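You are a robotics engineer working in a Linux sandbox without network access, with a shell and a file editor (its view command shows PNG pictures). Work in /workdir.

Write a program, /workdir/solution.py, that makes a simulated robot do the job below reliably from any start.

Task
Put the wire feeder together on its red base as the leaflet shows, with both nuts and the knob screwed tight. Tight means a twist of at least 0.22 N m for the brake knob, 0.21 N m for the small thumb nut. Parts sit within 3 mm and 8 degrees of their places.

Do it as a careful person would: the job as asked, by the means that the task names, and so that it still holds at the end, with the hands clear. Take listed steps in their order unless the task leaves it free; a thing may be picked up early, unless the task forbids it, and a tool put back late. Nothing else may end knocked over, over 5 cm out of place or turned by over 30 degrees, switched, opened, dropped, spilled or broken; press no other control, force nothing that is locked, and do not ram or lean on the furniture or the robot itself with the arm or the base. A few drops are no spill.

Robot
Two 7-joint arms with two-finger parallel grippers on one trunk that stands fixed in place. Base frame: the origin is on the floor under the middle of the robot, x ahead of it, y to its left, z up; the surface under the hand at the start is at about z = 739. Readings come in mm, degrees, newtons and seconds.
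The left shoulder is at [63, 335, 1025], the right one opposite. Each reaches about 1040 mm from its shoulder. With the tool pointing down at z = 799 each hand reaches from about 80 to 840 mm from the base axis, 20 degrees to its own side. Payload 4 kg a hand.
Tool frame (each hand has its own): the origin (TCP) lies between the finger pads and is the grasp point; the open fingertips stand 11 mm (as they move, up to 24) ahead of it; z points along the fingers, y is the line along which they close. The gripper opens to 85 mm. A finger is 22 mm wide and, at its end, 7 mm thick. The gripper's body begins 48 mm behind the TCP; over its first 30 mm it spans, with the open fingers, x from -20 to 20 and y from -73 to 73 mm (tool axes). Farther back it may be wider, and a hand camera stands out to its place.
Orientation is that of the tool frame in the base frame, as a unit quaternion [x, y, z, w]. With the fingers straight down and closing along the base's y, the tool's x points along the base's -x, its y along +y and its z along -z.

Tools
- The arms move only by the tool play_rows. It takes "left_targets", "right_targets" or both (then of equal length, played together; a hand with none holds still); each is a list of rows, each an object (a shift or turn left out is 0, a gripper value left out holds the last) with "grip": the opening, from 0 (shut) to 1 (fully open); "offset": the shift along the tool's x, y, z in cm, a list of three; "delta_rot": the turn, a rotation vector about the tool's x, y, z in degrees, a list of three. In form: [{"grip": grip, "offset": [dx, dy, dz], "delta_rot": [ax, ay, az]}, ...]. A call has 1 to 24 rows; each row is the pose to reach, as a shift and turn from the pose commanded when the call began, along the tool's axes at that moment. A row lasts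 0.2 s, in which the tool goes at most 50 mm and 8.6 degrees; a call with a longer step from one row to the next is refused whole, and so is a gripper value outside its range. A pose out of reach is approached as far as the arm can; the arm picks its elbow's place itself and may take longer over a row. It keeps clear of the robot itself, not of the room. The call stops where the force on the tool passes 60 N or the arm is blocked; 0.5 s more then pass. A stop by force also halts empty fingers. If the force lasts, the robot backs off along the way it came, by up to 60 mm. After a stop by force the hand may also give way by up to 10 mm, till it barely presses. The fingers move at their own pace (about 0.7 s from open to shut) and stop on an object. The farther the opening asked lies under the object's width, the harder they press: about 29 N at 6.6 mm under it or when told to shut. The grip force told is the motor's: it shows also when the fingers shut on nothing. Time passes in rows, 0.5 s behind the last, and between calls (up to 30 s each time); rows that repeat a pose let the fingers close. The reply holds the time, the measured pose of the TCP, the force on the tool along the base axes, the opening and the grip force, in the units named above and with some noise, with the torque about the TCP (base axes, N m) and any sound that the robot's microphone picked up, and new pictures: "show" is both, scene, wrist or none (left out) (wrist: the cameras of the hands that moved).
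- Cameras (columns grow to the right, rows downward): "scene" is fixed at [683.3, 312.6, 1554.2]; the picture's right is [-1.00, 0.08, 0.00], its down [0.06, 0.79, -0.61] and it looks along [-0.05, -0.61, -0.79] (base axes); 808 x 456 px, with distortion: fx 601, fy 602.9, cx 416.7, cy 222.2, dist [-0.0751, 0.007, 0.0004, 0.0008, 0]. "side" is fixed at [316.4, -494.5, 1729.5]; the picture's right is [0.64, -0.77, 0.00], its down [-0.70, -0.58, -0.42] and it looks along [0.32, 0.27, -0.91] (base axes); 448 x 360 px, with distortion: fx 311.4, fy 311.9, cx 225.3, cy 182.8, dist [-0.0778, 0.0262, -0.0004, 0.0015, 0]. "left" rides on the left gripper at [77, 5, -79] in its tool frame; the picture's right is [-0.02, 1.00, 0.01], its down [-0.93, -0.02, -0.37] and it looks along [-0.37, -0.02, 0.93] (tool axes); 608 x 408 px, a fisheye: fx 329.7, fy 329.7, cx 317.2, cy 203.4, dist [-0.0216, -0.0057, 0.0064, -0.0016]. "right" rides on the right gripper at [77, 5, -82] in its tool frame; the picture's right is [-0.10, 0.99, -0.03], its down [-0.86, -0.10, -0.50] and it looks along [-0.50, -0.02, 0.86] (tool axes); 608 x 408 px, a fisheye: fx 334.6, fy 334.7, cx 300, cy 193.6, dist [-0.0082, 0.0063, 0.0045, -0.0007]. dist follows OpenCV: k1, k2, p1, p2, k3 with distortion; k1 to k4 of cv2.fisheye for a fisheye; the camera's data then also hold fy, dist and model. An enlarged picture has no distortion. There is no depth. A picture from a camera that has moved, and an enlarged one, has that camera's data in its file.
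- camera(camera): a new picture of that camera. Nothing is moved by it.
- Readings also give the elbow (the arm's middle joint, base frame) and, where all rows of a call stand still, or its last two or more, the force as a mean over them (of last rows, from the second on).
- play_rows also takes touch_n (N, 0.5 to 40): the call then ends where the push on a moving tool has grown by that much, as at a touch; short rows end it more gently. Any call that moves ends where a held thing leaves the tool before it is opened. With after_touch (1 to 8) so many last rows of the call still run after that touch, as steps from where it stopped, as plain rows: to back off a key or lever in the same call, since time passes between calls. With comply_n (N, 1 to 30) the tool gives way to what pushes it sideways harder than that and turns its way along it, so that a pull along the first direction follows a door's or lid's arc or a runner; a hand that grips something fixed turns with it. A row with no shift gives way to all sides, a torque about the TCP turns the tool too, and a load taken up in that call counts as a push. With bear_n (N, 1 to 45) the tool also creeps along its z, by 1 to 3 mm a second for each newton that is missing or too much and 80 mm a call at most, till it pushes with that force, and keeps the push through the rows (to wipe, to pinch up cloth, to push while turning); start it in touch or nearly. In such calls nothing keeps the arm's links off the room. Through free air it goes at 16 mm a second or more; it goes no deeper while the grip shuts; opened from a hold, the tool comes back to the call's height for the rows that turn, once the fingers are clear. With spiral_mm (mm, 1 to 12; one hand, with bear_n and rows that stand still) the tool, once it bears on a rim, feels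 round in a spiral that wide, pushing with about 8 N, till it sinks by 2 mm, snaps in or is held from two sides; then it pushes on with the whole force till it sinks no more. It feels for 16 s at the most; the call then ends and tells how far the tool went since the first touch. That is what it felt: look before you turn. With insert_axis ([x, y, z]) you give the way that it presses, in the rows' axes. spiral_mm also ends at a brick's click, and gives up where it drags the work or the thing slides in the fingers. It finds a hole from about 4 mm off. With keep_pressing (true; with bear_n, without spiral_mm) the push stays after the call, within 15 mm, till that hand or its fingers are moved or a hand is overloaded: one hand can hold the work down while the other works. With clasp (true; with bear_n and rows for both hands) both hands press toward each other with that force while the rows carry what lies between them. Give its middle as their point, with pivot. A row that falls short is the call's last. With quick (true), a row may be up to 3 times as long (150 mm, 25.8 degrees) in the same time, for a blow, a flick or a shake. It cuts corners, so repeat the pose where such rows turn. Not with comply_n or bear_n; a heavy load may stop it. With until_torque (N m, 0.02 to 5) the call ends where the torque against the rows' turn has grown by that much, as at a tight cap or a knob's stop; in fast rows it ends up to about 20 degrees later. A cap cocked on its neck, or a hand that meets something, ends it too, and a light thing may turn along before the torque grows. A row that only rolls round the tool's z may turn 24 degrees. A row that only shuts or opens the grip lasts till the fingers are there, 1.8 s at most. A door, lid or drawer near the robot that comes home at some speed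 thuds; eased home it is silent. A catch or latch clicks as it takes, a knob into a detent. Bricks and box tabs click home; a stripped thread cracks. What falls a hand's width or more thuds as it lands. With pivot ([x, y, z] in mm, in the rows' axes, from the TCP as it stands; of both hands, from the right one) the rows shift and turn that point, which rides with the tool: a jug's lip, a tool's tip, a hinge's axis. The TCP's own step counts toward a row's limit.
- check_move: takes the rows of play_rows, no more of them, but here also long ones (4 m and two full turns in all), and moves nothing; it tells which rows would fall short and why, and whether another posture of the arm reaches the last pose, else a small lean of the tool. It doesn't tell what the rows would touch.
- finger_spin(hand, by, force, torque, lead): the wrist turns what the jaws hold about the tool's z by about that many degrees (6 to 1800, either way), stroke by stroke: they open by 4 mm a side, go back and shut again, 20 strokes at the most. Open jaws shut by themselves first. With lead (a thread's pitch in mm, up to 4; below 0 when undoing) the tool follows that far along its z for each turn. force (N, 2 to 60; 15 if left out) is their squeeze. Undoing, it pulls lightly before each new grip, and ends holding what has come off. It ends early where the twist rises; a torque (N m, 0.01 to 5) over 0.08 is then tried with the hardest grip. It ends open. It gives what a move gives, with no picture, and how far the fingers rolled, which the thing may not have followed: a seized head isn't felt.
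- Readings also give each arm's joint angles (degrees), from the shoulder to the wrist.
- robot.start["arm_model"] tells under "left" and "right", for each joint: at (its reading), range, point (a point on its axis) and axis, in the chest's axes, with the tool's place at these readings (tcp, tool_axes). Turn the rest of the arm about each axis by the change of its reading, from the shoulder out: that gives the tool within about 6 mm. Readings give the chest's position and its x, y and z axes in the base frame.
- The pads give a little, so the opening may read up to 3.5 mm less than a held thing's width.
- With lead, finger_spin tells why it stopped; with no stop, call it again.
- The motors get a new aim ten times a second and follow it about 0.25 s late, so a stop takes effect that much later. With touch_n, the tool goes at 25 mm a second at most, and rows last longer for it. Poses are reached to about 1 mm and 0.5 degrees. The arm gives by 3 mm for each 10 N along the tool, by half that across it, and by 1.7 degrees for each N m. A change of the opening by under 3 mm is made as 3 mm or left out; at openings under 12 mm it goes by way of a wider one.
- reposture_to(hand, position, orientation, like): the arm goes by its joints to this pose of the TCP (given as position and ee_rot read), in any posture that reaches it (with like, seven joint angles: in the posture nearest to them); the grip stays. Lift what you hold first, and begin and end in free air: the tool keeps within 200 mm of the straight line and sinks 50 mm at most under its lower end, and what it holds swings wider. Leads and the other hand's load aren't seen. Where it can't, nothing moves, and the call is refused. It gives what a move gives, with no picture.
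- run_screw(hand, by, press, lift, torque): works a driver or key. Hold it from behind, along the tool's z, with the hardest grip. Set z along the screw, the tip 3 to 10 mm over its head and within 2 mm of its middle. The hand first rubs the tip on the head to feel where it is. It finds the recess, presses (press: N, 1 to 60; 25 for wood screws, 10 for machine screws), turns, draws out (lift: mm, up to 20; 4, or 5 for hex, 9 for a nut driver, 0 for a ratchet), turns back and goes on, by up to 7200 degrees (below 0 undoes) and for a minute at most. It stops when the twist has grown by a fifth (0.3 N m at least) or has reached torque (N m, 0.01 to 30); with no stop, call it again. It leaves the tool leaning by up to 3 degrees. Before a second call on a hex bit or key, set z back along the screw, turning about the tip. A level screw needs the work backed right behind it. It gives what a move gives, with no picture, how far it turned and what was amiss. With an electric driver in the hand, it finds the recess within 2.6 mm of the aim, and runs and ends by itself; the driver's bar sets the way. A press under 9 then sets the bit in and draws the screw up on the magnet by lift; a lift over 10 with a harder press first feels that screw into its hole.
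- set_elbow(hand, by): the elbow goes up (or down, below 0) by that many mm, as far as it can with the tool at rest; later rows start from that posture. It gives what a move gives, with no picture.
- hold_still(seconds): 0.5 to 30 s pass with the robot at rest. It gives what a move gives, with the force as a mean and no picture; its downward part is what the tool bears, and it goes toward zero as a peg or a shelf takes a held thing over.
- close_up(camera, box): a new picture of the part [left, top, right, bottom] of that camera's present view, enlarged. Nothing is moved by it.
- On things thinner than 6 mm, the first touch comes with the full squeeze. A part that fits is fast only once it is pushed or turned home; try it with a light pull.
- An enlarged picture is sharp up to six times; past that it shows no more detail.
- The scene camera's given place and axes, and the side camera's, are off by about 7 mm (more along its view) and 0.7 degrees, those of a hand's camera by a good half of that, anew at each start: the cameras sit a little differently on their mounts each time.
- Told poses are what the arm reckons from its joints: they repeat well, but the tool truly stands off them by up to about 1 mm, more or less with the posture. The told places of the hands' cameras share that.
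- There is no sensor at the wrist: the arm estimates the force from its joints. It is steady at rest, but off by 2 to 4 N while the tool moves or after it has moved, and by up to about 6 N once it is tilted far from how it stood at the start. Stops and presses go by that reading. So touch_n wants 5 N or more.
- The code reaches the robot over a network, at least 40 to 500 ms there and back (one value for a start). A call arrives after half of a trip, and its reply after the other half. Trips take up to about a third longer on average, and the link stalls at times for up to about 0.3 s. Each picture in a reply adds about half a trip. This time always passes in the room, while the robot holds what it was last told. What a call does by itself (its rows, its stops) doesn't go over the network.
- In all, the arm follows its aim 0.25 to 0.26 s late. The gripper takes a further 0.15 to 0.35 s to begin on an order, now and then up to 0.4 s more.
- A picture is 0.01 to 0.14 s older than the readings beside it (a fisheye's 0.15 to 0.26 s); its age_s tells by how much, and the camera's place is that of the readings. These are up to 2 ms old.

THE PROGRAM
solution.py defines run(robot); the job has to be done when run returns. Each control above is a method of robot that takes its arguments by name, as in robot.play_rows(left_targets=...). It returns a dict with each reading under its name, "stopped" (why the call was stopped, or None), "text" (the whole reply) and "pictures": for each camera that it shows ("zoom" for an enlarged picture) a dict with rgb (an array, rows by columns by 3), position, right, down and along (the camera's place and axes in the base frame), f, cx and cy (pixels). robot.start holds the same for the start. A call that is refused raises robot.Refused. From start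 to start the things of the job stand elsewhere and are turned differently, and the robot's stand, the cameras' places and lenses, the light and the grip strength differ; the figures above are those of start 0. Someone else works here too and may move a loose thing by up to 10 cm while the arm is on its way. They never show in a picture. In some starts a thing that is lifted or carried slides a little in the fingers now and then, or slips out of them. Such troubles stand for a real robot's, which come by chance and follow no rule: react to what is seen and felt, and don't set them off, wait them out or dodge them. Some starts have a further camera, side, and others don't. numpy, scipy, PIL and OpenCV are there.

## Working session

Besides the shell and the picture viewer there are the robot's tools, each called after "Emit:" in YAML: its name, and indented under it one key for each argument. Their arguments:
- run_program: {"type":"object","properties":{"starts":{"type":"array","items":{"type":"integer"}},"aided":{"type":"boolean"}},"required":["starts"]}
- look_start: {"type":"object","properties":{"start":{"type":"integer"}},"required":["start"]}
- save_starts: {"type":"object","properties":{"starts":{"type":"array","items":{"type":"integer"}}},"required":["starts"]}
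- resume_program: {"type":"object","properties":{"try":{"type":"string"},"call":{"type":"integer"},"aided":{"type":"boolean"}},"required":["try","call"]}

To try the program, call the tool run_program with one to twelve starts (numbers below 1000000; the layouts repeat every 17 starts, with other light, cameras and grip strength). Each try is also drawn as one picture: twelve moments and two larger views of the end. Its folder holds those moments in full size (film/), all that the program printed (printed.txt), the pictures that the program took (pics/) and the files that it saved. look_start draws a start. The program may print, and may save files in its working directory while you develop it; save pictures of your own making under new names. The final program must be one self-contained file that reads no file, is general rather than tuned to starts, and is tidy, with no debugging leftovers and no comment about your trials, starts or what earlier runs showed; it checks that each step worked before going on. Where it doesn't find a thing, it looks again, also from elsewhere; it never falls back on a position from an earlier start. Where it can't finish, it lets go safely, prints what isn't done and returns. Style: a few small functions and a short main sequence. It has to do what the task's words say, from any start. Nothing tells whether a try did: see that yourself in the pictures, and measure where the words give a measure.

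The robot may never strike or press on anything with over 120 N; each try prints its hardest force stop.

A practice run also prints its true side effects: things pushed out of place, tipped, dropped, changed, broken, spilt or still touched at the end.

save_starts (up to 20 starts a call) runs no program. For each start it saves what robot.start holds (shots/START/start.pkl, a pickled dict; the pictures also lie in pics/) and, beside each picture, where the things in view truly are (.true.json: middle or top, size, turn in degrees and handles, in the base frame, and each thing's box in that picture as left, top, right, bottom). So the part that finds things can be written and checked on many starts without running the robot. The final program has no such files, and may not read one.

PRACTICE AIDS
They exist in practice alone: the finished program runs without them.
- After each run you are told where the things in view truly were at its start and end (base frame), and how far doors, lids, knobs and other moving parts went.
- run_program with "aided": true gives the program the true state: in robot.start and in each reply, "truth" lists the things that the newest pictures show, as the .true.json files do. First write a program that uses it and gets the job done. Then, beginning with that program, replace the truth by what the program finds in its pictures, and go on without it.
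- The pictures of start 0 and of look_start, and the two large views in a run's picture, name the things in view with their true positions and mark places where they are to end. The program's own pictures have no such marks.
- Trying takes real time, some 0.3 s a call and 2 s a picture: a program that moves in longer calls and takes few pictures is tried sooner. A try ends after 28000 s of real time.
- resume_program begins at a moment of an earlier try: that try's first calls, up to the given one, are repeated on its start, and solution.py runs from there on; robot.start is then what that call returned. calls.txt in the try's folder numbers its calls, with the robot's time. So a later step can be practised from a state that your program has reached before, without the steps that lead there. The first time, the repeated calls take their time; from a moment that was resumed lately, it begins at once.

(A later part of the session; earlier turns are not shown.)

```bash
cd /workdir && cat src/80_bench.py src/60_room.py
```

```text
# ---------------------------------------------------------------- the work bench

CONVINCING, CERTAIN = 0.77, 0.85
DETOURS = [(0, 1100), (110, 1100), (110, 800), (110, 700), (160, 620), (160, 520), (240, 620), (330, 500)]


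def lacks(parts, kind):
    return sum(part.kind is kind for part in parts) < len(kind.places)


def beside(parts, points):
    """The points that belong to none of these parts."""
    for part in parts:
        points = points[cKDTree(part.points).query(points)[0] > 12 + 0.15 * part.kind.half.max()]
    return points


class Bench:
    """What is known of the base, of the parts and of all that is in the way."""

    def __init__(self, hand):
        self.hand, self.base, self.clutter = hand, None, None
        self.loose, self.fitted, self.false_leads, self.hold = [], [], [], None

    @property
    def seated(self):
        return [Part(part.kind, self.base @ part.T) for part in self.fitted]

    @property
    def holding(self):
        return self.hold is not None and 4 < self.hand.width < self.hold.opening - 2

    def off_plate(self, points, margin=0):
        return (abs(moved(inv(self.base), points)[..., :2]) > PLATE[-1, :2] + margin).any(-1)

    def survey(self, variant=0):
        """Looks over the whole table, and notes the base, the upright parts and all else that stands there."""
        self.retire()
        if not self.hold:
            self.hand.grip(FULLY_OPEN)
        self.views = scan_table(self.hand, variant)
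        if self.base is None:
            self.base = calibrate(self.hand, find_base(self.views), self.views)
            self.table, self.scale = self.base[2, 3], norm(self.base[:3, 0])
            self.front = moved(self.base, PLATE)[:, 0].min()
            self.chart = Chart((*WORK_MIDDLE, self.table + 8), WORK_REACH, 1.5)
        else:
            self.base = find_base_again(self.views, self.base)
        self.note_parts()
        points = beside(self.loose, relief(self.views, self.table))
        points = points[self.off_plate(points, 8)]
        self.walls = walls_in(points, self.table, self.base)
        self.hand.wall = self.walls[0]
        indoors = (points[:, :2] @ self.walls[:, :2].T + self.walls[:, 2] > 25).all(1)
        self.others = spanned(standing(points[indoors], self.table))

    def note_parts(self):
        """Notes the upright parts, and the places of edges that are neither theirs nor were there at first."""
        edges = norm(self.chart.edges(self.views), axis=0)
        self.loose = []
        self.adopt(self.sightings(blurred(edges, 4) - (0 if self.clutter is None else self.clutter)), 0.18, (5, 5, 20))
        rest = blurred(edges * ~self.chart.covered(self.loose + self.seated, self.views), 4)
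        if self.clutter is None:
            self.clutter = 1.5 * cv2.dilate(rest, np.ones((5, 5))) + (edges == 0)
        self.strangers = self.chart.peaks(rest - self.clutter, 0.05)

    def resting(self, kind, face, xy, level):
        part = Part(kind, pose((*xy, level), scale=self.scale) @ face)
        return Part(kind, lifted(part.T, level - part.bottom))

    def shapes(self, kind, face):
        """Scored shapes in the last survey that look like a part on that face."""
        for score, part in matches(self.views, self.resting(kind, face, WORK_MIDDLE, self.table), WORK_REACH, max(1, kind.half.max() / 30)):
            if self.off_plate(part.T[:3, 3]) and all(apart(part.T, T) > 15 for T in self.false_leads):
                yield score * colour_likeness(self.views, part) * 0.5 ** (apart(part.T, self.base) / 580) ** 6, part

    def sightings(self, novelty):
        """Scored upright parts of the kinds that are not yet all on the base."""
        for kind in LEAFLET:
            for score, part in self.shapes(kind, np.eye(4)) if lacks(self.fitted, kind) else ():
                yield score if novelty.T[tuple(self.chart.cells(part.points).T)].max() > 0.04 else score / 2, part

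    def adopt(self, found, least, margin=0):
        """Notes the likeliest of these scored parts as loose, of each kind as many as are lacking."""
        for score, part in best_first(found):
            taken = any(other.encloses(part.T[:3, 3], margin) for other in self.loose)
            if score > least and lacks(self.fitted + self.loose, part.kind) and not taken:
                self.loose.append(part)

    def hiding_places(self, kind, mishap):
        """Where a missing part may be, the likeliest first."""
        places = self.strangers + [(0.08, moved(self.base, (x, 0, 0))) for x in (-105, 0, 105)] + [(0.05, mishap)]
        places += [(score / 4, part.T[:3, 3]) for face in kind.faces for score, part in self.shapes(kind, face)
                   if not any(other.encloses(part.T[:3, 3], 12) for other in self.loose)]
        spots = []
        for _, place in best_first((weight - norm((place - mishap)[:2]) / 4000, place[:2]) for weight, place in places):
            if 280 < norm(place - self.hand.shoulder[:2]) < 1000 and place[0] > 250 and all(norm(place - spot) > 35 for spot in spots):
                spots.append(place)
        return [np.r_[spot, self.table] for spot in spots[:8]]

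    def look_round(self, spot, margin):
        """Close views of a spot, from all sides that the hand can get to."""
        hand, obstacles = self.hand, self.obstacles()
        for side, tilt in itertools.product((-120, 120, 0, -220, 220), (15, 40, -10, 60, -30)):
            T = hand.viewpoint(spot, 260, hand.outward(spot), tilt) @ pose((0, side, 0))
            if hand.posture(T) is not None and obstacles.room(T, hand_points(FULLY_OPEN)) > 10 and self.way_to(T):
                self.travel(T)
                yield hand.look(spot, margin)

    def search(self, kind, spot):
        """Scored poses of a part that may lie or lean in any way near a spot."""
        size = norm(kind.half)
        views = list(itertools.islice(self.look_round(spot + (0, 0, 20), 70 + size), 5))
        across, upward = np.arange(-65, 65, size / 11), np.arange(3, 90, size / 11)
        centres = spot + np.stack(np.meshgrid(across, across, upward), -1).reshape(-1, 3)
        centres = centres[(centres[:, 2] < self.table + size) | (self.obstacles().distances(centres, size) < size)]
        for part in self.loose + self.seated:
            centres = centres[~part.encloses(centres, 0)]
        return [(support + 0.1 * colour_likeness(views, part) - 0.2 / len(views), part)
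                for support, part in (locate(views, kind, centres, self.scale) if len(views) > 1 else ())
                if part.bottom > self.table - 4 and not any(other.encloses(part.T[:3, 3], 0) for other in self.loose + self.seated)]

    def hunt(self, kind, mishap):
        """Seeks the parts that the survey lacks, since they may have fallen over or onto something."""
        found = []
        for spot in self.hiding_places(kind, mishap):
            if lacks(self.fitted + self.loose, kind):
                found += self.search(kind, spot)
                self.adopt(found, CERTAIN)
        self.adopt(found, CONVINCING)
        self.others = beside([part for _, part in found if part in self.loose], self.others)

    def look_closer(self, kind):
        """Views those parts from all round that touch something or have foiled the hand, for they may not lie flat."""
        for part in [part for part in self.loose if part.kind is kind]:
            foiled = sum(apart(T, part.T) < 50 for T in self.hand.tried) > 1
            if foiled or self.obstacles(without=part).distances(part.points, 4).min() < 3:
                self.loose.remove(part)
                self.loose.append(best_first([(CONVINCING, part)] + self.search(kind, np.r_[part.T[:2, 3], self.table]))[0][1])

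    def inspect(self, part):
        """Takes a close look at a loose part and puts its pose right; True if it lay about as expected."""
        kind, view = part.kind, self.hand.look(part.points, 28)
        guesses = [part] + [self.resting(kind, face, part.T[:2, 3], part.bottom) for face in kind.faces[int(part.upright):]]
        fits = [(best_fit(view, guess), guess is part or guess.way_up != 0) for guess in guesses]
        merit, seen = best_first((support + 0.1 * likely, fit) for (support, fit), likely in fits)[0]
        if merit < 0.6 or view.shows(view.pixels(seen.points)).mean() < 0.3:
            self.false_leads.append(part.T)
            raise Setback(f"the {kind.name} is not where it was seen")
        expected = apart(seen.T, part.T) < 6 and abs(seen.way_up) == abs(part.way_up)
        part.T = seen.T if kind.holes else band_up(view, seen)
        self.front = min(self.front, part.T[0, 3])
        return expected

    def check_base(self, seat):
        """Finds the base anew from where the hand is; False if it is not where it was."""
        view = self.hand.look(moved(self.base, (*seat[:2, 3], PLATE_TOP)), 150)
        for part in self.seated + ([Part(self.hold.load.kind, view.tool @ self.hold.load.T)] if self.hold else []):
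            view.hide(part.T, part.kind.points, 1.5)
        base, support = fit_outlines([view], BASE_OUTLINES, lambda x: nudged(self.base, (x[0], x[1], 0), (0, 0, x[2])),
                                     (2, 2, 1), (16, 8, 4, 3))
        if support[0] > 0.45:
            self.base = base
        return support[0] > 0.45

    def obstacles(self, without=None):
        parts = [part.points for part in self.loose + self.seated if part is not without]
        return Obstacles(np.concatenate([self.others, moved(self.base, BASE_POINTS)] + parts), self.walls, self.table)

    def retire(self):
        if self.base is None:
            self.hand.park()
        else:
            self.travel(self.hand.rest)

    def way_to(self, goal):
        """The poses of the most direct way on which the hand and its load clear everything; None if there is none."""
        hand, obstacles = self.hand, self.obstacles()
        shape = np.concatenate([hand_points(round(hand.width))] + ([self.hold.load.points] if self.hold else []))
        least = min(obstacles.room(hand.aim, shape), obstacles.room(goal, shape))
        needed = least - np.clip(least / 2, 0.5, 2)
        for straighten, (height, reach) in itertools.product((0, 0.5, 1), DETOURS):
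            way, joints = [hand.aim], hand.joints
            for T in [hand.drawn_back(end, self.table + height, reach, straighten) for end in (hand.aim, goal)] + [goal]:
                if np.allclose(T, way[-1]):
                    continue
                leg = hand.route(joints, T, lambda at: obstacles.room(at, shape) > needed)
                if leg is None:
                    break
                way, joints = way + leg, hand.posture(T)
            else:
                return way[1:]
        return None

    def travel(self, goal, opening=None):
        """Takes the hand to about `goal`."""
        hand = self.hand
        if opening is not None and abs(opening - hand.width) > 2:
            hand.grip(opening)
        way = [] if apart(hand.aim, goal) < 6 and abs(hand.aim - goal)[:3, :3].max() < 0.06 else self.way_to(goal)
        if way is None:
            raise Setback("there is no free way for the hand")
        for T in way:
            hand.swing_to(T)


# ---------------------------------------------------------------- what is in the way

AMPLE = 13.0


def thinned(points, cell):
    return points[np.unique(points // cell, axis=0, return_index=True)[1]]


def relief(views, table):
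    """Points on the edges of all that stands on the table: along each ray, the level at which the views agree."""
    eye = pose(np.mean([view.eye for view in views], 0), (180, 0, 0)) @ pose(turn=(0, 32, 0))
    P, size, details = np.array([[260, 0, 300], [0, 260, 380], [0, 0, 1]]) @ inv(eye)[:3], (580, 840), []
    for view in views:
        detail = blurred(view.shade, 1.0) - blurred(view.shade, 2.2)
        details.append(view.clear * detail / np.sqrt(blurred(detail ** 2, 3) + 0.005 ** 2))
    levels = table + np.arange(-20, 300, 4)
    best, usual, level, picture = np.zeros((4, *size[::-1]), np.float32)
    for z in levels:
        count, total, power = np.zeros((3, *size[::-1]), np.float32)
        for view, detail in zip(views, details):
            H = view.from_plane(z) @ inv(np.c_[P[:, :2], P[:, 2] * z + P[:, 3]])
            layer = warped(detail, H, size)
            count += layer != 0
            total += layer
            power += layer ** 2
        agreement = blurred((total ** 2 - power) / np.maximum(count - 1, 1), 2) / (blurred(power, 2) + 0.05 * count + 0.3)
        usual += np.maximum(agreement, 0) / len(levels)
        better = agreement > best
        best[better], level[better], picture[better] = agreement[better], z, (total / (count + 0.01))[better]
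    sure = np.where((best > 0.55) & (usual < 0.4 * best), level, 0).astype(np.int16)
    cv2.filterSpeckles(sure, 0, 90, 5)
    v, u = np.nonzero((sure > 0) & (np.hypot(*np.gradient(picture)) > 0.45))
    rays = np.c_[u, v, np.ones(len(u))] @ inv(P[:, :3]).T
    return thinned(eye[:3, 3] + rays * ((level[v, u] - eye[2, 3]) / rays[:, 2])[:, None], 3)


def walls_in(points, table, base):
    """The walls along the table's right and far edges, as rows (a, b, c) with a x + b y + c > 0 on this side."""
    edges = points[abs(points[:, 2] - table) < 10, :2]
    right, lines = edges[edges[:, 1] < base[1, 3] - 100], []
    for angle in np.radians(np.arange(-30, 30, 0.25)):
        inward = np.array([-math.sin(angle), math.cos(angle)])
        counts, offsets = np.histogram(right @ inward, np.arange(-1500, 500, 2))
        counts = np.convolve(counts, np.ones(5), "same")
        lines.append((counts.max(), *inward, -offsets[counts.argmax()] - 3))
    _, a, b, c = max(lines)
    return np.array([[a, b, c], [-b, a, np.percentile(edges @ (b, -a), 99) - 10]])


def standing(points, table):
    """Those points that are joined to the table; the others are mismatches."""
    points = points[points[:, 2] > table + 6]
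    cells = tuple(((points - points.min(0)) // 12).astype(int).T)
    grid = np.zeros(np.max(cells, 1) + 1, bool)
    grid[cells] = True
    groups = ndimage.label(grid, np.ones((3, 3, 3)))[0][cells]
    return points[np.isin(groups, groups[points[:, 2] < table + 45])]


def spanned(points):
    """These points, and more across the blank patches of steep faces such as a leaflet's."""
    few = thinned(points, 12)
    ends = few[cKDTree(few).query_pairs(90, output_type="ndarray").T]
    ends = ends[:, abs(unit(ends[0] - ends[1])[:, 2]) > 0.75]
    spans = thinned(np.linspace(*ends, 10).reshape(-1, 3), 4)
    return np.r_[points, spans[cKDTree(points).query(spans)[0] > 6]]


class Obstacles:
    def __init__(self, points, walls, table):
        self.tree, self.walls, self.table = cKDTree(points), walls, table

    def distances(self, points, most):
        to_things = self.tree.query(points, distance_upper_bound=most)[0]
        to_walls = (points[:, :2] @ self.walls[:, :2].T + self.walls[:, 2]).min(1)
        return np.minimum(np.minimum(to_things, to_walls), most)

    def any_within(self, T, low, high):
        """Whether anything lies in a box that is given in the frame T."""
        near = moved(inv(T), self.tree.data[self.tree.query_ball_point(T[:3, 3], norm(np.subtract(high, low)))])
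        return ((near > low) & (near < high)).all(1).any()

    def room(self, T, shape):
        """The least free space round points that ride with the tool; those far up the hand need more."""
        points, margin = moved(T, shape), 0.04 * np.clip(10 - shape[:, 2], 0, 250)
        if (points[:, 2] - self.table < margin - 0.5).any():
            return -math.inf
        return min((self.distances(points, 30) - margin).min(), AMPLE)
```

```bash
cd /workdir && wc -l runs/050_start133/calls.txt && tail -50 runs/050_start133/calls.txt | cut -c1-420
```

```text
504 runs/050_start133/calls.txt
455 805.9 s play_rows
456 807.7 s play_rows
457 811.8 s reposture_to
458 812.9 s hold_still
459 813.0 s close_up
460 816.2 s play_rows
461 818.8 s play_rows
462 820.7 s play_rows
463 823.5 s play_rows
464 825.9 s reposture_to
465 828.3 s play_rows
466 829.9 s play_rows
467 831.3 s play_rows
468 832.9 s play_rows
469 834.0 s play_rows
470 841.3 s reposture_to
471 842.4 s hold_still
472 842.4 s close_up
473 845.5 s play_rows
474 848.0 s play_rows
475 849.4 s play_rows
476 852.0 s play_rows
477 857.3 s reposture_to
478 860.1 s play_rows
479 866.5 s reposture_to
480 869.4 s reposture_to
481 870.4 s play_rows
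482 871.9 s reposture_to
483 875.6 s play_rows
484 878.4 s reposture_to
485 879.6 s play_rows
486 880.7 s reposture_to
487 882.5 s play_rows
488 885.2 s reposture_to
489 887.0 s play_rows
490 888.2 s reposture_to
491 888.9 s play_rows
492 890.1 s reposture_to
493 890.7 s play_rows
494 892.0 s reposture_to
495 892.6 s play_rows
496 893.8 s reposture_to
497 894.4 s play_rows
498 895.0 s play_rows
499 895.8 s play_rows
500 898.2 s play_rows
501 904.0 s reposture_to
502 906.3 s reposture_to
503 908.8 s reposture_to
504 911.4 s reposture_to
```

View /workdir/runs/050_start133/film.png

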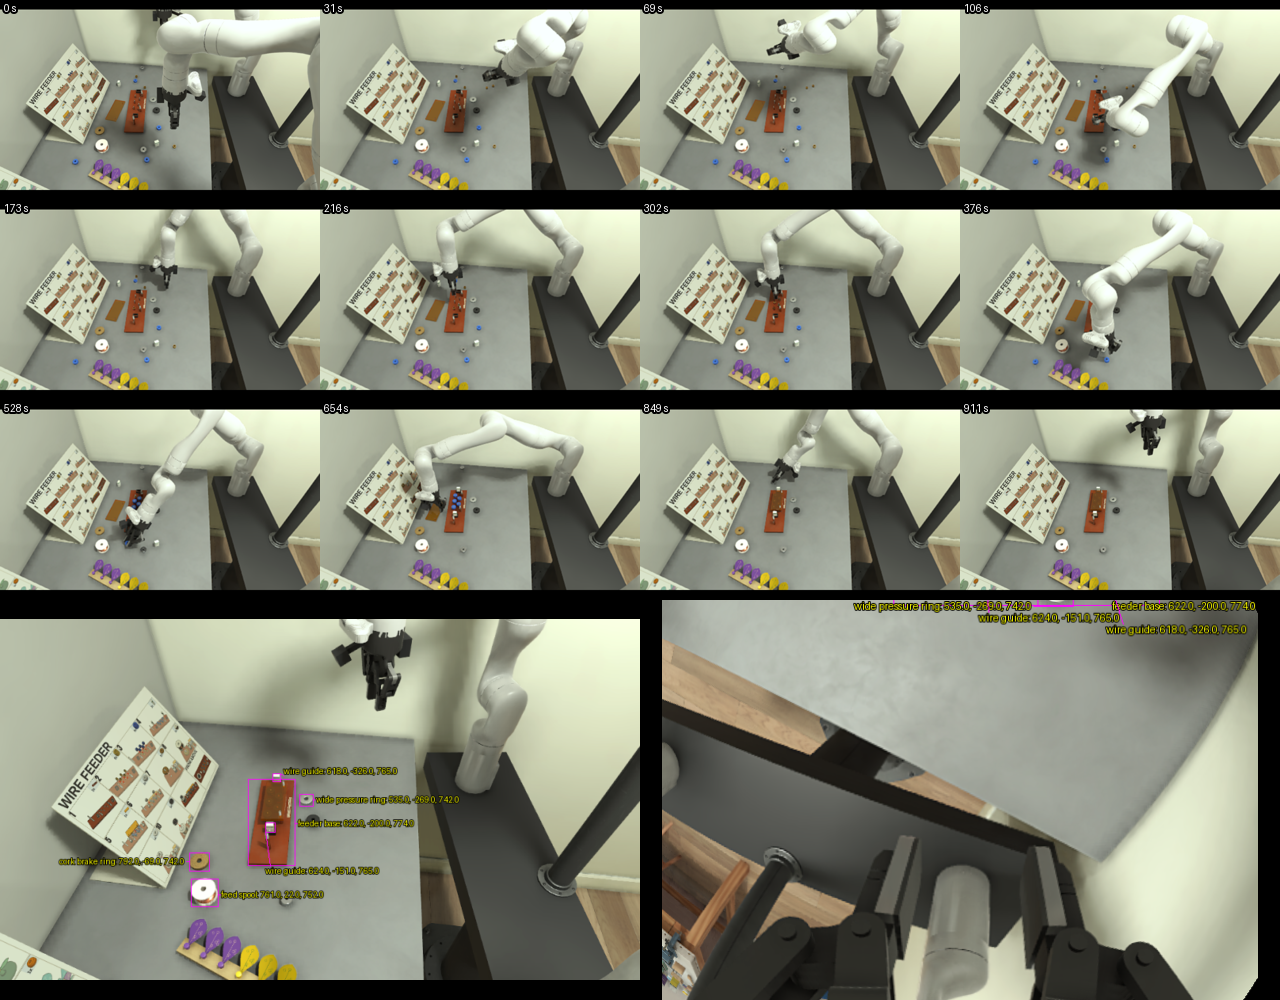

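```bash
cd /workdir && cat dev/dbg.py && cat dev/build.sh && cp solution.py /tmp/plain_v6.py && dev/build.sh dev/dbg.py && md5sum solution.py
```

```text
# ================= DEBUG WRAPPERS (development only)
import time as _time, traceback as _tb, pickle as _pk
np.set_printoptions(suppress=True, linewidth=220, precision=2)
_S = {"n": 0, "t": 0, "log": None, "truth": None, "sup": None}
def _log(*a):
    if _S["log"] is None: _S["log"] = open("log.txt", "w")
    print(f"c{_S['n']} z{len(_LOOKS) - 1}", *" ".join(map(str, a)).replace("[ ", "[").split(" "), file=_S["log"], flush=True) if "Traceback" in str(a) else print(f"c{_S['n']} z{len(_LOOKS) - 1}", " ".join(" ".join(map(str, a)).split()).replace("[ ", "[").replace(" ]", "]"), file=_S["log"], flush=True)
def _rv(T): return Rotation.from_matrix(T[:3, :3] / norm(T[:3, 0])).as_rotvec(degrees=True)
class _Robot:
    def __init__(s, r): s._r = r; s.start = r.start; s.Refused = r.Refused
    def __getattr__(s, name):
        f = getattr(s._r, name)
        def g(**k):
            try: rep = f(**k)
            except s.Refused as e:
                _log("REFUSED", name, str(e)[:300], _S["rep"]["right_joint angles"], np.array(k.get("like", [])), np.array(k.get("position", []))); raise
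            _S["n"] += 1; _S["t"] = rep.get("time", _S["t"]); _S["rep"] = {**_S.get("rep", {}), **rep}
            if rep.get("truth"): _S["truth"] = rep["truth"]
            if rep.get("stopped"): _log("   stop:", name, str(rep["stopped"]).split(";")[0][:160], np.array(rep["right_position"]), np.array(rep["right_wrist_force"]), "w", rep["right_width"])
            for line in rep["text"].splitlines():
                if "sound" in line.lower() or "heard" in line.lower(): _log("   SOUND", line[:160])
            b = _S.get("bench")
            if b is not None and hasattr(b, "walls") and "right_elbow" in rep:
                d = b.walls[0] @ (*rep["right_elbow"][:2], 1)
                _S["least"] = min(_S.get("least", 999), d)
                if d < _S.get("elbow", 115) - 5: _S["elbow"] = d; _log("   ELBOW near wall", round(d), rep["right_elbow"], rep["right_joint angles"])
            return rep
        return g
def _safe(f, *a):
    try: return f and f(*a)
    except Exception as e: _log("hook error", repr(e))
def _wrap(owner, name, after=None, before=None):
    f = owner[name] if isinstance(owner, dict) else getattr(owner, name)
    def g(*a, **k):
        pre = _safe(before, *a); r = f(*a, **k)
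        try:
            if after: after(r, pre, *a)
        except Exception as e: _log("hook error", name, repr(e))
        return r
    owner.__setitem__(name, g) if isinstance(owner, dict) else setattr(owner, name, g)
_G = globals()
_wrap(_G, "fit_outlines", lambda r, p, *a, **k: (_S.__setitem__("sup", r[1]), _S.setdefault("sups", []).append(r[1])))
_wrap(Bench, "__init__", lambda r, p, b, *a: _S.__setitem__("bench", b))
_wrap(Bench, "survey", lambda r, p, b, *a: _log("survey base", b.base[:3, 3], round(bearing(b.base[:, 0]), 2), round(b.scale, 4), "parts",
      " ".join(f"{q.kind.name.split()[-1]}({q.T[0,3]:.0f},{q.T[1,3]:.0f}){'' if q.way_up == 1 else '!'}{'' if q.bottom < b.table + 2 else f'^{q.bottom - b.table:.0f}'}" for q in sorted(b.loose, key=lambda q: LEAFLET.index(q.kind)))))
def _pre_inspect(b, q): _S["sups"] = []; return q.T.copy()
_wrap(Bench, "inspect", lambda r, p, b, q: _log("  inspect", q.T[:2, 3], "moved", (q.T - p)[:2, 3], "up", q.way_up, "sup", *sorted(_S["sups"], key=lambda s: -s.mean())[:1], r), _pre_inspect)
_wrap(Bench, "check_base", lambda r, p, b, *a: _log("  base d", (b.base - p)[:2, 3], round(bearing(b.base[:, 0]) - bearing(p[:, 0]), 2), "sup", _S["sup"], r), lambda b, *a: b.base.copy())
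_wrap(_G, "check_load", lambda r, p, b: _log("  load d", (b.hold.load.T - p)[:3, 3], _rv(b.hold.load.T @ inv(p)), "sup", _S["sup"], "w", round(b.hand.width - b.hold.width, 1), r), lambda b: b.hold.load.T.copy())
_wrap(_G, "take", None, lambda b, q, h: _log("  take tilt", round(math.degrees(math.asin(h.T[2, 0]))), "bank", round(math.degrees(math.asin(h.T[2, 1]))), "open", round(h.opening - h.width, 1), "q", b.hand.posture(h.T).round()))
_wrap(_G, "slide", None, lambda h, q, hold, g: _log("  SLIDE", (g.T - q.T)[:2, 3], "tilt", round(math.degrees(math.asin(hold.T[2, 0])))))
_wrap(_G, "set_down", None, lambda b, q: _log("  set_down", q.T[:3, 3], q.way_up))
_wrap(_G, "put_on", lambda r, p, b, seat: _log("  put_on: over seat", round(b.hand.T[2, 3] - b.hold.tool(b.base @ seat)[2, 3], 2)))
_wrap(_G, "regrip", None, lambda b, *a: _log("    stroke", _S["rep"]["right_ft_torque"][2], "z", round(b.hand.T[2, 3], 1), "F", _S["rep"]["right_wrist_force"], "w", b.hand.width, _S["rep"]["right_gripper_force"], "q", b.hand.joints))
_wrap(_G, "tighten", lambda r, p, *a: _log("  screwed", r, "calls", _S["n"] - p, "grip", _S["rep"]["right_gripper_force"]), lambda *a: _S["n"])
_wrap(_G, "fit_outlines", lambda r, p, *a, **k: _S.__setitem__("fitT", r[0]))
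_wrap(_G, "sits", lambda r, p, b, k, seat: _log("  height", np.round(_S["fitT"][2, 3] - (b.base @ seat)[2, 3], 2), "sup", _S["sup"], r))
_wrap(_G, "fit_part", None, lambda b, k, pl: _log(k.name.upper(), pl))
def _pre_hunt(b, k, m): _S["hunt"] = LEAFLET.index(k); _save_state(b, k, None); _log("hunt", k.name, "strangers", *(f"{w:.2f}({p[0]:.0f},{p[1]:.0f})" for w, p in b.strangers[:4]))
_wrap(Bench, "hunt", None, _pre_hunt)
def _searched(r, n, b, k, spot):
    m, q = (best_first(r) or [(0, None)])[0]
    _log("  search", spot[:2].round(), len(_LOOKS) - n, "views:", *((round(m, 2), q.T[:2, 3].round(), "up", round(q.bottom - b.table, 1), "lean", round(math.degrees(math.acos(unit(q.T[:3, 2])[2])))) if q else ()))
_wrap(Bench, "search", _searched, lambda *a: len(_LOOKS))
_Sinit = Setback.__init__
Setback.__init__ = lambda s, m: (_log("SETBACK", m, *_S.get("sups", [])[-2:]), _Sinit(s, m))[1]
def _near(p, r=12):
    t = _S["rep"].get("truth") or []; t = t["things"] if isinstance(t, dict) else t
    return [x for x in t if norm(np.array(x["centre"]) - p) < r and x["name"] != "feeder base"]
def _true_load(r, p, b):
    for x in _near(moved(b.hand.T, p[:3, 3]), 15): _log(".true load", moved(inv(b.hand.T), x["centre"]) - p[:3, 3], "tilt", x["tilt"])
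_wrap(_G, "check_load", _true_load, lambda b: b.hold.load.T.copy())
_LOOKS = []
def _glide(r, p, h, T, *a, **k):
    import sys
    _log(".glide", sys._getframe(2).f_code.co_name, "off", (h.T - T)[:3, 3], "rot", _rv(h.T @ inv(T)), "F", _S["rep"]["right_wrist_force"], "q3", h.joints[2])
_wrap(Hand, "glide_to", _glide)
def _save_state(b, k, pl):
    pk = lambda L: [(LEAFLET.index(q.kind), q.T) for q in L]
    d = dict(b.__dict__, loose=pk(b.loose), fitted=pk(b.fitted), hold=None, views=None, chart=None, clutter=None if b.clutter is None else np.float16(b.clutter[::2, ::2]), hand={a: v for a, v in b.hand.__dict__.items() if a != "robot"})
    if b.base is not None: d["others"] = b.others.astype(np.float32); _pk.dump(d, open(f"state{_S['n']}.pkl", "wb"))
_wrap(_G, "fit_part", None, _save_state)
def _note_look(v, p, h, *a):
    import sys
    f = sys._getframe(2); b = _S["bench"]; L = f.f_locals
    pk = lambda q: (LEAFLET.index(q.kind), q.T.copy()) if q is not None else None
    _LOOKS.append(dict(why=f.f_code.co_name, call=_S["n"], width=h.width, correction=h.correction, tint=h.tint, doubt=h.doubt, base=b.base, part=pk(L.get("part")), spot=L.get("spot"), hunt=_S.get("hunt"), loose=[pk(q) for q in b.loose], seat=L.get("seat"),
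                       load=pk(b.hold.load) if b.hold else None, fitted=[pk(q) for q in b.fitted], truth=_S["rep"].get("truth")))
_wrap(Hand, "look", _note_look)
_run = run
def run(robot):
    t0 = _time.process_time()
    _pk.dump(robot.start, open("start.pkl", "wb"))
    try: _run(_Robot(robot))
    except Exception: _log("CRASH", _tb.format_exc()); print(_tb.format_exc()[-300:])
    b = _S.get("bench")
    if b is not None and b.base is not None: _pk.dump((b.base, b.hand.correction), open("cal.pkl", "wb"))
    _pk.dump(_LOOKS, open("looks.pkl", "wb"))
    _log("END cpu", round(_time.process_time() - t0), "fitted", len(b.fitted) if b else None)
    print("fitted", len(b.fitted), "calls", _S["n"], "time", _S["t"], "elbow", round(_S.get("least", 0)))
_wrap(_G, "take_again", lambda r, p, *a: _log("  TAKE AGAIN", r))
#!/bin/sh
# usage: build.sh [extra files appended after src]
cd /workdir; cat src/*.py > dev/sol.py; cat src/*.py "$@" > solution.py
5f5f1fac64b45b4b108b2ca67d539420  solution.py
```

```bash
cd /workdir && cat src/90_planning.py src/92_handling.py
```

```text
# ---------------------------------------------------------------- choosing a grip

HOVER = 50.0
TILTS = (0, 10, -10, 20, -20, 28, 35, -35, 42, 48, -42, 55, 60, 64)


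@dataclass
class Leeway:
    """What is allowed in a grip."""
    tilts: tuple = TILTS
    offsets: tuple = (0,)   # how far beside the middle of the pads the part lies
    skews: tuple = (0,)     # how far the shutting fingers turn a part with flat sides
    plays: tuple = (14, 8)  # how much wider than the part they come down
    high: bool = False      # whether they may take it near its top
    room: float = 2.5       # the least free space round the hand


STRAIGHT, TILTED = Leeway(TILTS[:1]), Leeway()
MAKESHIFT = Leeway(skews=tuple(range(-40, 41, 8)), high=True, room=1.2)
CRAMPED = Leeway(TILTS[:5], (0, -4, 4, -7.5, 7.5), skews=(0, -12, 12, -24, 24), plays=(8, 4), high=True, room=0.8)


@dataclass
class Hold:
    """A way to take a part. `load` is the part in the tool's frame once the fingers are shut.

    With no width, the part is only pressed on and drawn along.
    """
    T: np.ndarray
    opening: float
    width: float
    load: Part

    def tool(self, part_pose):
        return part_pose @ inv(self.load.T)

    @property
    def landing_tilt(self):
        """The tool's tilt that sets the part down on a face, as near upright as the wrist allows."""
        axis = self.load.T[:3, 0 if abs(self.load.T[1, 2]) > 0.7 else 2]
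        tilts = wrapped(bearing((-axis[2], axis[0])) + np.array([0, 90, -90, 180]))
        return next(tilt for tilt in tilts if min(TILTS) - 1 < tilt < max(TILTS) + 1)

    @property
    def lands_way_up(self):
        return round((tool_pose((0, 0, 0), 0, self.landing_tilt) @ self.load.T)[2, 2])

    def leaves_room(self, part, obstacles):
        """Whether the shutting fingers take nothing else, and keep the part off its neighbours."""
        if obstacles.any_within(self.T, (-12, -self.opening / 2, -48), (12, self.opening / 2, fingertip(self.width))):
            return False
        before, after = (obstacles.distances(points, 5).min() for points in (part.points, moved(self.T, self.load.points)))
        return after > before - 0.5


def room_at(hand, obstacles, T, opening):
    """The free space for the hand as it comes straight down to T; it counts as scant where that was tried in vain."""
    ends, shape = (T, lifted(T, HOVER)), hand_points(round(opening))
    if not hand.can_glide(ends) or obstacles.room(T, shape[::7]) < 0:
        return -math.inf
    tries = sum(apart(T, other) < 15 and norm(way_between(T, other)[1]) < 35 for other in hand.tried)
    return min(3 / tries if tries else AMPLE, *(obstacles.room(end, shape) for end in ends))


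def grips(hand, part, leeway):
    """All grips on a part with what speaks against each, the plainest first."""
    kind, sides = part.kind, [(bearing(n) + 90, -math.degrees(math.asin(n[2]))) for n in part.normals if abs(n[2]) < 0.65]
    depth = kind.half[2] * norm(part.T[:3, 2]) - kind.toe if part.way_up == 1 else 2
    depths = [depth]
    if leeway.high and part.way_up == 1:
        depths = {min(depth, kind.half[2] - 3, most) for most in (7 - kind.half[2], depth)}
    ends = (0, -45, 45) if kind.half[0] > 60 and leeway.high else (0,)
    skews = [0] if kind.round and part.way_up else leeway.skews
    options = np.array([(*side, *rest) for side, *rest in
                        itertools.product(sides, leeway.tilts, depths, ends, leeway.offsets, skews, leeway.plays)])
    rides_up = (options[:, 6] != 0) & (22 * abs(np.sin(np.radians(options[:, 2]))) > part.top - part.bottom - 4)
    options = options[~rides_up]
    flaws = abs(wrapped(options - (hand.outward(part.T[:, 3]), 0, 0, depth, 0, 0, 0, 14))) / (60, 8, 15, 8, 30, 4, 8, 2.5)
    return sorted(zip(flaws.sum(1) + flaws[:, 0] * flaws[:, 2], options.tolist()))


def hold_by(part, heading, bank, tilt, depth, end, offset, skew, play):
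    points = part.points
    square = tool_pose(moved(part.T, (end, 0, 0)), heading) @ pose(turn=(bank, 0, 0)) @ pose((offset, 0, depth))
    shut, turned = (square @ pose(turn=(0, 0, turn)) for turn in (skew, skew / 2))
    between, width = moved(inv(shut), points), np.ptp(points @ square[:3, 1])
    height = square[2, 3] - points[:, 2].min()
    corner = np.sign(tilt) * np.clip(11 - (height - 1.5) / max(abs(math.sin(math.radians(tilt))), 1e-6), 0, 11)
    lean = pose(turn=(0, tilt, 0)) @ pose((corner, 0, -fingertip(width)))
    opening = 2 * abs(between[abs(between[:, 0]) < 14, 1]).max() + play
    return Hold(shut @ lean, opening, width, Part(part.kind, inv(shut @ lean) @ turned @ inv(square) @ part.T))


def holds(hand, obstacles, part, leeway, righting=0):
    """The ways to grip a part by which it can be turned so many quarters toward upright, the best first."""
    found = []
    for flaws, grip in grips(hand, part, leeway):
        while found and found[-1][0] >= AMPLE - flaws:
            yield found.pop()[1]
        hold = hold_by(part, *grip)
        if hold.opening > FULLY_OPEN or hold.lands_way_up < part.way_up + righting:
            continue
        room = room_at(hand, obstacles, hold.T, hold.opening)
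        if room >= leeway.room and hold.leaves_room(part, obstacles):
            found = sorted(found + [(room - flaws, hold)], key=lambda item: item[0])
    yield from (hold for _, hold in reversed(found))


def over_base(bench, kind):
    """How far over its seat a part clears everything on the base."""
    return (82 - kind.seat) * bench.scale


def seating(bench, hold, seat):
    """Of the turns in which the part fits its seat, the best for the hand; None if it can manage none."""
    hand, kind, obstacles, found = bench.hand, hold.load.kind, bench.obstacles(), []
    turns = (0,) if kind.holes else (0, 180)
    if kind.round:
        turns = bearing(bench.base[:, 0]) - bearing(hold.tool(bench.base @ seat)[:, 0]) + np.arange(0, 360, 15)
    for turn in turns:
        T = hold.tool(bench.base @ seat @ pose(turn=(0, 0, turn)))
        if hand.posture(T) is not None and hand.posture(lifted(T, over_base(bench, kind))) is not None:
            room, roll = obstacles.room(T, hand_points(round(hold.width + 4))), hand.posture(T)[6]
            found.append((-abs(roll - STROKE / 2) if kind.turns else min(room, 6) - abs(roll) / 120, turn))
    return seat @ pose(turn=(0, 0, max(found)[1])) if found else None


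def direct_hold(bench, obstacles, part, seat):
    upright = holds(bench.hand, obstacles, part, STRAIGHT) if part.upright else []
    return next((hold for hold in itertools.islice(upright, 8) if seating(bench, hold, seat) is not None), None)


def free_spots(bench, obstacles, hold):
    """A few roomy places on the table for a held part, well within reach and not far out of its way."""
    spots = block(np.arange(max(bench.front, 400), 750, 10), np.arange(-650, 200, 10), [bench.table + 10])
    spots = spots[abs(norm(spots[:, :2] - bench.hand.shoulder[:2], axis=1) - 560) < 120]
    spots = spots[bench.off_plate(spots) & (norm(spots - hold.T[:3, 3], axis=1) > 45)]
    detour = norm(spots - hold.T[:3, 3], axis=1) + norm(spots - bench.base[:3, 3], axis=1)
    room = obstacles.distances(spots, hold.load.kind.half.max() + 55) - 0.05 * detour
    for _ in range(10):
        best = spots[room.argmax()]
        room[norm(spots - best, axis=1) < 60] = -math.inf
        yield best[:2]


def set_downs(bench, obstacles, hold):
    """Poses in which a held part can be set down."""
    shape = np.concatenate([hold.load.points, finger_blocks(hold.width)[0] + (0, 0, 1)])
    for turn, spot in itertools.product((0, -20, 20, -45, 45, -80, 80, -120, 120), free_spots(bench, obstacles, hold)):
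        T = tool_pose((0, 0, 0), bench.hand.outward(spot) + turn, hold.landing_tilt)
        T = nudged(T, (*(spot - (T @ hold.load.T)[:2, 3]), bench.table + 0.3 - moved(T, shape)[:, 2].min()))
        placed = Part(hold.load.kind, T @ hold.load.T)
        if room_at(bench.hand, obstacles, T, hold.opening) > 8 and obstacles.distances(placed.points, 30).min() > 20:
            yield placed


def turn_over(bench, obstacles, part):
    """A hold, and a pose to set the part down in, that turn it a quarter toward upright; None if there are none."""
    for hold in itertools.islice(holds(bench.hand, obstacles, part, TILTED, righting=1), 6 * (part.way_up < 1)):
        for placed in set_downs(bench, obstacles, hold):
            return hold, placed
    return None


def presses(hand, obstacles, part):
    """Tool poses with the shut fingertips on top of a part, the best first."""
    crown, found = part.points[part.points[:, 2] > part.top - 1], []
    middle = crown.mean(0)
    for turn, tilt, side in itertools.product(range(-150, 151, 15), (0, 15, 28, 42), block((0, -1, 1), (0, -1, 1), [0])):
        square = tool_pose(middle, hand.outward(middle) + turn)
        aim = moved(square, 20 * side)
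        aside = (0.55 if tilt else 0.85) * (crown[norm(crown - aim, axis=1).argmin()] - middle) * side.any()
        T = nudged(square, aside) @ pose(turn=(0, tilt, 0)) @ pose((11 * np.sign(tilt), 0, -fingertip(0)))
        if (room := room_at(hand, obstacles, T, 0)) > 0:
            found.append((room - tilt / 15 - abs(turn) / 60 - norm(side), T))
    return [T for _, T in best_first(found)]


def slide_ways(bench, obstacles, part):
    """Straight shifts along which a part touches nothing, first those that end in the open and within reach."""
    things, points, found = obstacles.tree.data, part.points[::3] * (1, 1, 0), []
    level = Obstacles(things[(things[:, 2] > part.T[2, 3] - 2) & (things[:, 2] < part.top + 20)] * (1, 1, 0), obstacles.walls, 0)
    least = level.distances(points, 4).min() - 1
    for way in lathe((1, 0)):
        for length in range(3, 183, 3):
            place, gap = part.T[:3, 3] + length * way, level.distances(points + length * way, 45).min()
            if gap < max(least, 0.3) or bench.off_plate(place) != bench.off_plate(part.T[:3, 3]) or place[0] < bench.front:
                break
            if length % 12 == 0:
                found.append((gap - 0.2 * length - 0.7 * max(0, norm((place - bench.hand.shoulder)[:2]) - 690), length * way))
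    return [shift for _, shift in best_first(found)]


def slides(bench, obstacles, part, room):
    """Ways to draw a part along by its top, each with the pose in which it ends."""
    hand, starts, tried = bench.hand, presses(bench.hand, obstacles, part)[:20], []
    for shift in slide_ways(bench, obstacles, part) if starts else ():
        if all(norm(shift - other) > 0.3 * norm(shift) for other in tried):
            tried.append(shift)
            for T in starts:
                way = [nudged(T, share * shift) for share in np.linspace(1, 0, 16)]
                if hand.can_glide(way) and all(room_at(hand, obstacles, at, 0) > room for at in way):
                    yield Hold(T, 30, 0, Part(part.kind, inv(T) @ part.T)), Part(part.kind, nudged(part.T, shift))
                    break


def slide_out(bench, obstacles, part, leeway, legs=2):
    """The first of at most so many slides after which a part can be gripped; None if there is none."""
    moves = list(slides(bench, obstacles, part, leeway.room))
    longest = sorted(moves, key=lambda move: -apart(move[1].T, part.T))[:8 * (legs > 1)]
    enough = (move for move in moves[:12] if next(holds(bench.hand, obstacles, move[1], TILTED), None))
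    leading_on = (move for move in longest if slide_out(bench, obstacles, move[1], leeway, legs - 1))
    return next(itertools.chain(enough, leading_on), None)


def relay(bench, obstacles, part, seat, leeway):
    """A hold, and a pose to set the part down in for a better one; None if there are none."""
    for hold in itertools.islice(holds(bench.hand, obstacles, part, leeway), 6):
        for placed in set_downs(bench, obstacles, hold):
            thereabouts = [Part(part.kind, nudged(placed.T, (x, 0, 0))) for x in (-12, 12)]
            if all(direct_hold(bench, obstacles, near, seat) or turn_over(bench, obstacles, near) for near in thereabouts):
                return hold, placed
    return None


def next_move(bench, part, seat):
    """How to take the part, and where to set it down for a better grip (None if it can go straight to its seat)."""
    obstacles = bench.obstacles(without=part)
    if hold := direct_hold(bench, obstacles, part, seat):
        return hold, None
    broad = part.upright and part.kind.half[0] > 17
    move = (turn_over(bench, obstacles, part) or relay(bench, obstacles, part, seat, TILTED)
            or broad and slide_out(bench, obstacles, part, TILTED) or relay(bench, obstacles, part, seat, MAKESHIFT)
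            or relay(bench, obstacles, part, seat, CRAMPED) or slide_out(bench, obstacles, part, CRAMPED))
    if move is None:
        bench.false_leads.append(part.T)
        raise Setback(f"the hand cannot get at the {part.kind.name}")
    return move


# ---------------------------------------------------------------- handling the parts

STROKE = 120


def check_grip(bench):
    if not bench.holding:
        raise Setback(f"the {bench.hold.load.kind.name} is not in the fingers")


def check_width(bench):
    """Over a pin, fingers that have lost their part must not stay shut on the pin."""
    hold = bench.hold
    if abs(bench.hand.width - hold.width) > 4:
        let_go(bench, hold.width + 7, over_base(bench, hold.load.kind))
        raise Setback(f"the {hold.load.kind.name} has slipped out of the fingers")


def check_load(bench):
    """Sees how far the part has slid in the fingers, and that it is still held straight."""
    hand, load = bench.hand, bench.hold.load
    view = hand.look(moved(hand.aim, load.points), 14)
    check_grip(bench)
    T, support = fit_outlines([view], load.kind.outlines, lambda x: view.tool @ nudged(load.T, (0, *x)), (0.3, 3), (32, 16, 8, 5))
    if support.mean() > 0.48:
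        load.T = inv(view.tool) @ T
    if support.mean() <= 0.48 or abs(hand.width - bench.hold.width) > 4 or load.top < fingertip(hand.width) - 1.5:
        raise Setback(f"the {load.kind.name} lies badly in the fingers")


def reach_down(hand, part, hold):
    hand.glide_to(lifted(hold.T, part.top - part.bottom + 5), step=5, touch_n=12)
    if not hand.stopped:
        hand.glide_to(hold.T, step=4, rest=1, touch_n=12)
    if apart(hand.T, hold.T) > 2.5:
        raise Setback(f"the fingers met something over the {part.kind.name}")


def slide(hand, part, hold, goal):
    hand.grip(0)
    reach_down(hand, part, hold)
    hand.glide_to(lifted(hold.T, -2), step=1, rest=2)
    hand.glide_to(lifted(hold.tool(goal.T), -2), step=3, rest=1, touch_n=12)
    part.T = nudged(part.T, (*(hand.aim - hold.T)[:2, 3], 0))
    hand.glide_to(lifted(hand.aim, HOVER), step=8)
    hand.tried.append(hold.T)


def take(bench, part, hold):
    hand = bench.hand
    reach_down(hand, part, hold)
    hand.grip(0)
    bench.loose.remove(part)
    bench.hold = hold
    if not bench.holding:
        let_go(bench, hold.opening, HOVER)
        raise Setback(f"the fingers did not get hold of the {part.kind.name}")
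    hand.glide_to(lifted(hold.T, HOVER if part.bottom < bench.table + 2 else 1.5 * HOVER), step=5, touch_n=12)
    if hand.stopped:
        hand.grip(0)
        check_grip(bench)
        hand.glide_to(hold.T, step=4, touch_n=12)
        let_go(bench, hold.opening, HOVER)
        raise Setback(f"the {part.kind.name} is caught on something")
    check_grip(bench)


def let_go(bench, opening, rise):
    bench.hand.grip(opening)
    bench.hold = None
    bench.hand.glide_to(lifted(bench.hand.aim, rise), step=12)


def set_down(bench, placed):
    T = bench.hold.tool(placed.T)
    bench.travel(lifted(T, HOVER))
    check_grip(bench)
    bench.hand.glide_to(lifted(T, 8), step=5, touch_n=12)
    bench.hand.glide_to(T, step=2, rest=1, touch_n=8)
    let_go(bench, bench.hand.width + 10, HOVER)
    placed.T = lifted(placed.T, bench.table - placed.bottom)
    bench.loose.append(placed)
    return placed


def fetch(bench, part, seat):
    """Gets the part into the hand so that it can go on its seat, by way of the table if need be."""
    settled = False
    for _ in range(14):
        hold, stopover = next_move(bench, part, seat)
        try:
            bench.travel(lifted(hold.T, HOVER), hold.opening)
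            if not settled:
                settled = bench.inspect(part)
                continue
            if hold.width:
                take(bench, part, hold)
            else:
                slide(bench.hand, part, hold, stopover)
        except Setback:
            bench.hand.tried.append(hold.T)
            raise
        if stopover is None:
            return
        if bench.hold:
            part = set_down(bench, stopover)
        settled = False
    raise Setback(f"no good grip on the {part.kind.name}")


def hover_over(bench, seat):
    """Brings the held part over its seat, and returns the tool's pose for the seat itself."""
    for _ in range(2):
        place = seating(bench, bench.hold, seat)
        if place is None:
            raise Setback("the seat is out of reach")
        bench.travel(lifted(bench.hold.tool(bench.base @ place), over_base(bench, bench.hold.load.kind)))
        check_grip(bench)
        if bench.check_base(seat):
            check_load(bench)
            return bench.hold.tool(bench.base @ place)
        bench.survey()
    raise Setback("the base is not where it was seen")


def put_on(bench, seat):
    """Lowers the held part to its seat, or to the start of its thread."""
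    hand, kind = bench.hand, bench.hold.load.kind
    for _ in range(2):
        T = hover_over(bench, seat)
        hand.glide_to(lifted(T, (kind.mouth - kind.seat) * bench.scale + 4), step=8, rest=4)
        check_grip(bench)
        for _ in range(8):
            before = hand.T[2, 3]
            hand.level_to(T[2, 3] - 1.2, step=1.2, rest=2, touch_n=7)
            check_width(bench)
            if hand.T[2, 3] < T[2, 3] + kind.ride * bench.scale:
                return
            if hand.T[2, 3] > before - 1 and not hand.feel_for_hole():
                break
        check_width(bench)
        hand.level_to(T[2, 3] + over_base(bench, kind), step=5)
    raise Setback(f"the {kind.name} does not go on")


def take_again(bench, hold, seat):
    """Grips a part anew that has slipped out and fallen straight onto its own pin; False if that is not so."""
    hand, kind = bench.hand, hold.load.kind
    landing = lifted(seat, 0.8 * kind.ride if kind.pitch else 0)
    fall = (bench.base @ landing - hand.aim @ hold.load.T)[:3, 3]
    if bench.holding or norm(fall[:2]) > 5:
        return False
    hold.T = nudged(hand.aim, fall)
    let_go(bench, hold.width + 7, over_base(bench, kind) + fall[2])
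    if not sits(bench, kind, landing):
        return False
    reach_down(hand, hold.load, hold)
    hand.grip(0)
    bench.hold = hold
    check_width(bench)
    return True


def rolling(angle, rows, sink=0.0):
    return [{"offset": [0, 0, round(sink * k / rows / 10, 2)], "delta_rot": [0, 0, round(angle * k / rows, 1)]}
            for k in range(1, rows + 1)]


def regrip(bench, heading, z):
    """Opens the fingers, rolls back to the heading at height z, and shuts them with the hardest grip."""
    hand = bench.hand
    back = rolling(wrapped(bearing(hand.aim[:, 0]) - heading), 7, hand.aim[2, 3] - z)
    hand.play([{"grip": (bench.hold.width + 8) / FULLY_OPEN}] + back + [{**back[-1], "grip": 0}])
    hand.keep_elbow_in()
    check_grip(bench)


def run_down(bench, home):
    """Turns the held part stroke by stroke, and follows it down its thread."""
    hand, kind = bench.hand, bench.hold.load.kind
    heading, z = bearing(hand.aim[:, 0]), hand.T[2, 3] if kind.pitch else home
    for _ in range(kind.turns * 360 // STROKE):
        z = max(z - kind.pitch * STROKE / 360, home)
        hand.play(rolling(STROKE, 6, hand.aim[2, 3] - z))
        regrip(bench, heading, z)


def tighten(bench, home):
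    """True once the nut or knob has stood the asked twist again and again."""
    hand, heading, firm = bench.hand, bearing(bench.hand.aim[:, 0]), 0
    for _ in range(24):
        hand.play(rolling(STROKE, 20), until_torque=bench.hold.load.kind.twist)
        firm += hand.stopped is not None
        if firm == 5:
            return True
        regrip(bench, heading, home)
    return False


def sits(bench, kind, seat):
    """Whether a part that was let go is seen down on its seat."""
    bench.check_base(seat)
    part = Part(kind, bench.base @ seat)
    view = bench.hand.look(part.points, 18)
    T, support = fit_outlines([view], kind.outlines, lambda x: lifted(part.T, x[0]), (3,), (24, 12, 6))
    return support.max() + colour_likeness([view], part) > 0.8 and apart(T, part.T) < 3


def fit_part(bench, kind, place):
    """Puts one part on the base; False if it was screwed on but can't be shown to be home and tight."""
    parts = [part for part in bench.loose if part.kind is kind]
    if not parts:
        raise Setback(f"no {kind.name} is in sight")
    seat = pose((*place, kind.seat + kind.half[2]))
    fetch(bench, min(parts, key=lambda part: (bench.off_plate(part.points).all(), norm(part.T[:3, 3] - bench.hand.shoulder))), seat)
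    hold = bench.hold
    try:
        put_on(bench, seat)
    except Setback:
        if not take_again(bench, hold, seat):
            raise
    home = hold.tool(bench.base @ seat)[2, 3]
    if kind.turns:
        run_down(bench, home)
    tight = not kind.twist or tighten(bench, home)
    let_go(bench, bench.hand.width + 7, over_base(bench, kind))
    seated = sits(bench, kind, seat)
    if not seated and not kind.pitch:
        raise Setback(f"the {kind.name} is not seen on its seat")
    bench.fitted.append(Part(kind, seat))
    return tight and seated
```

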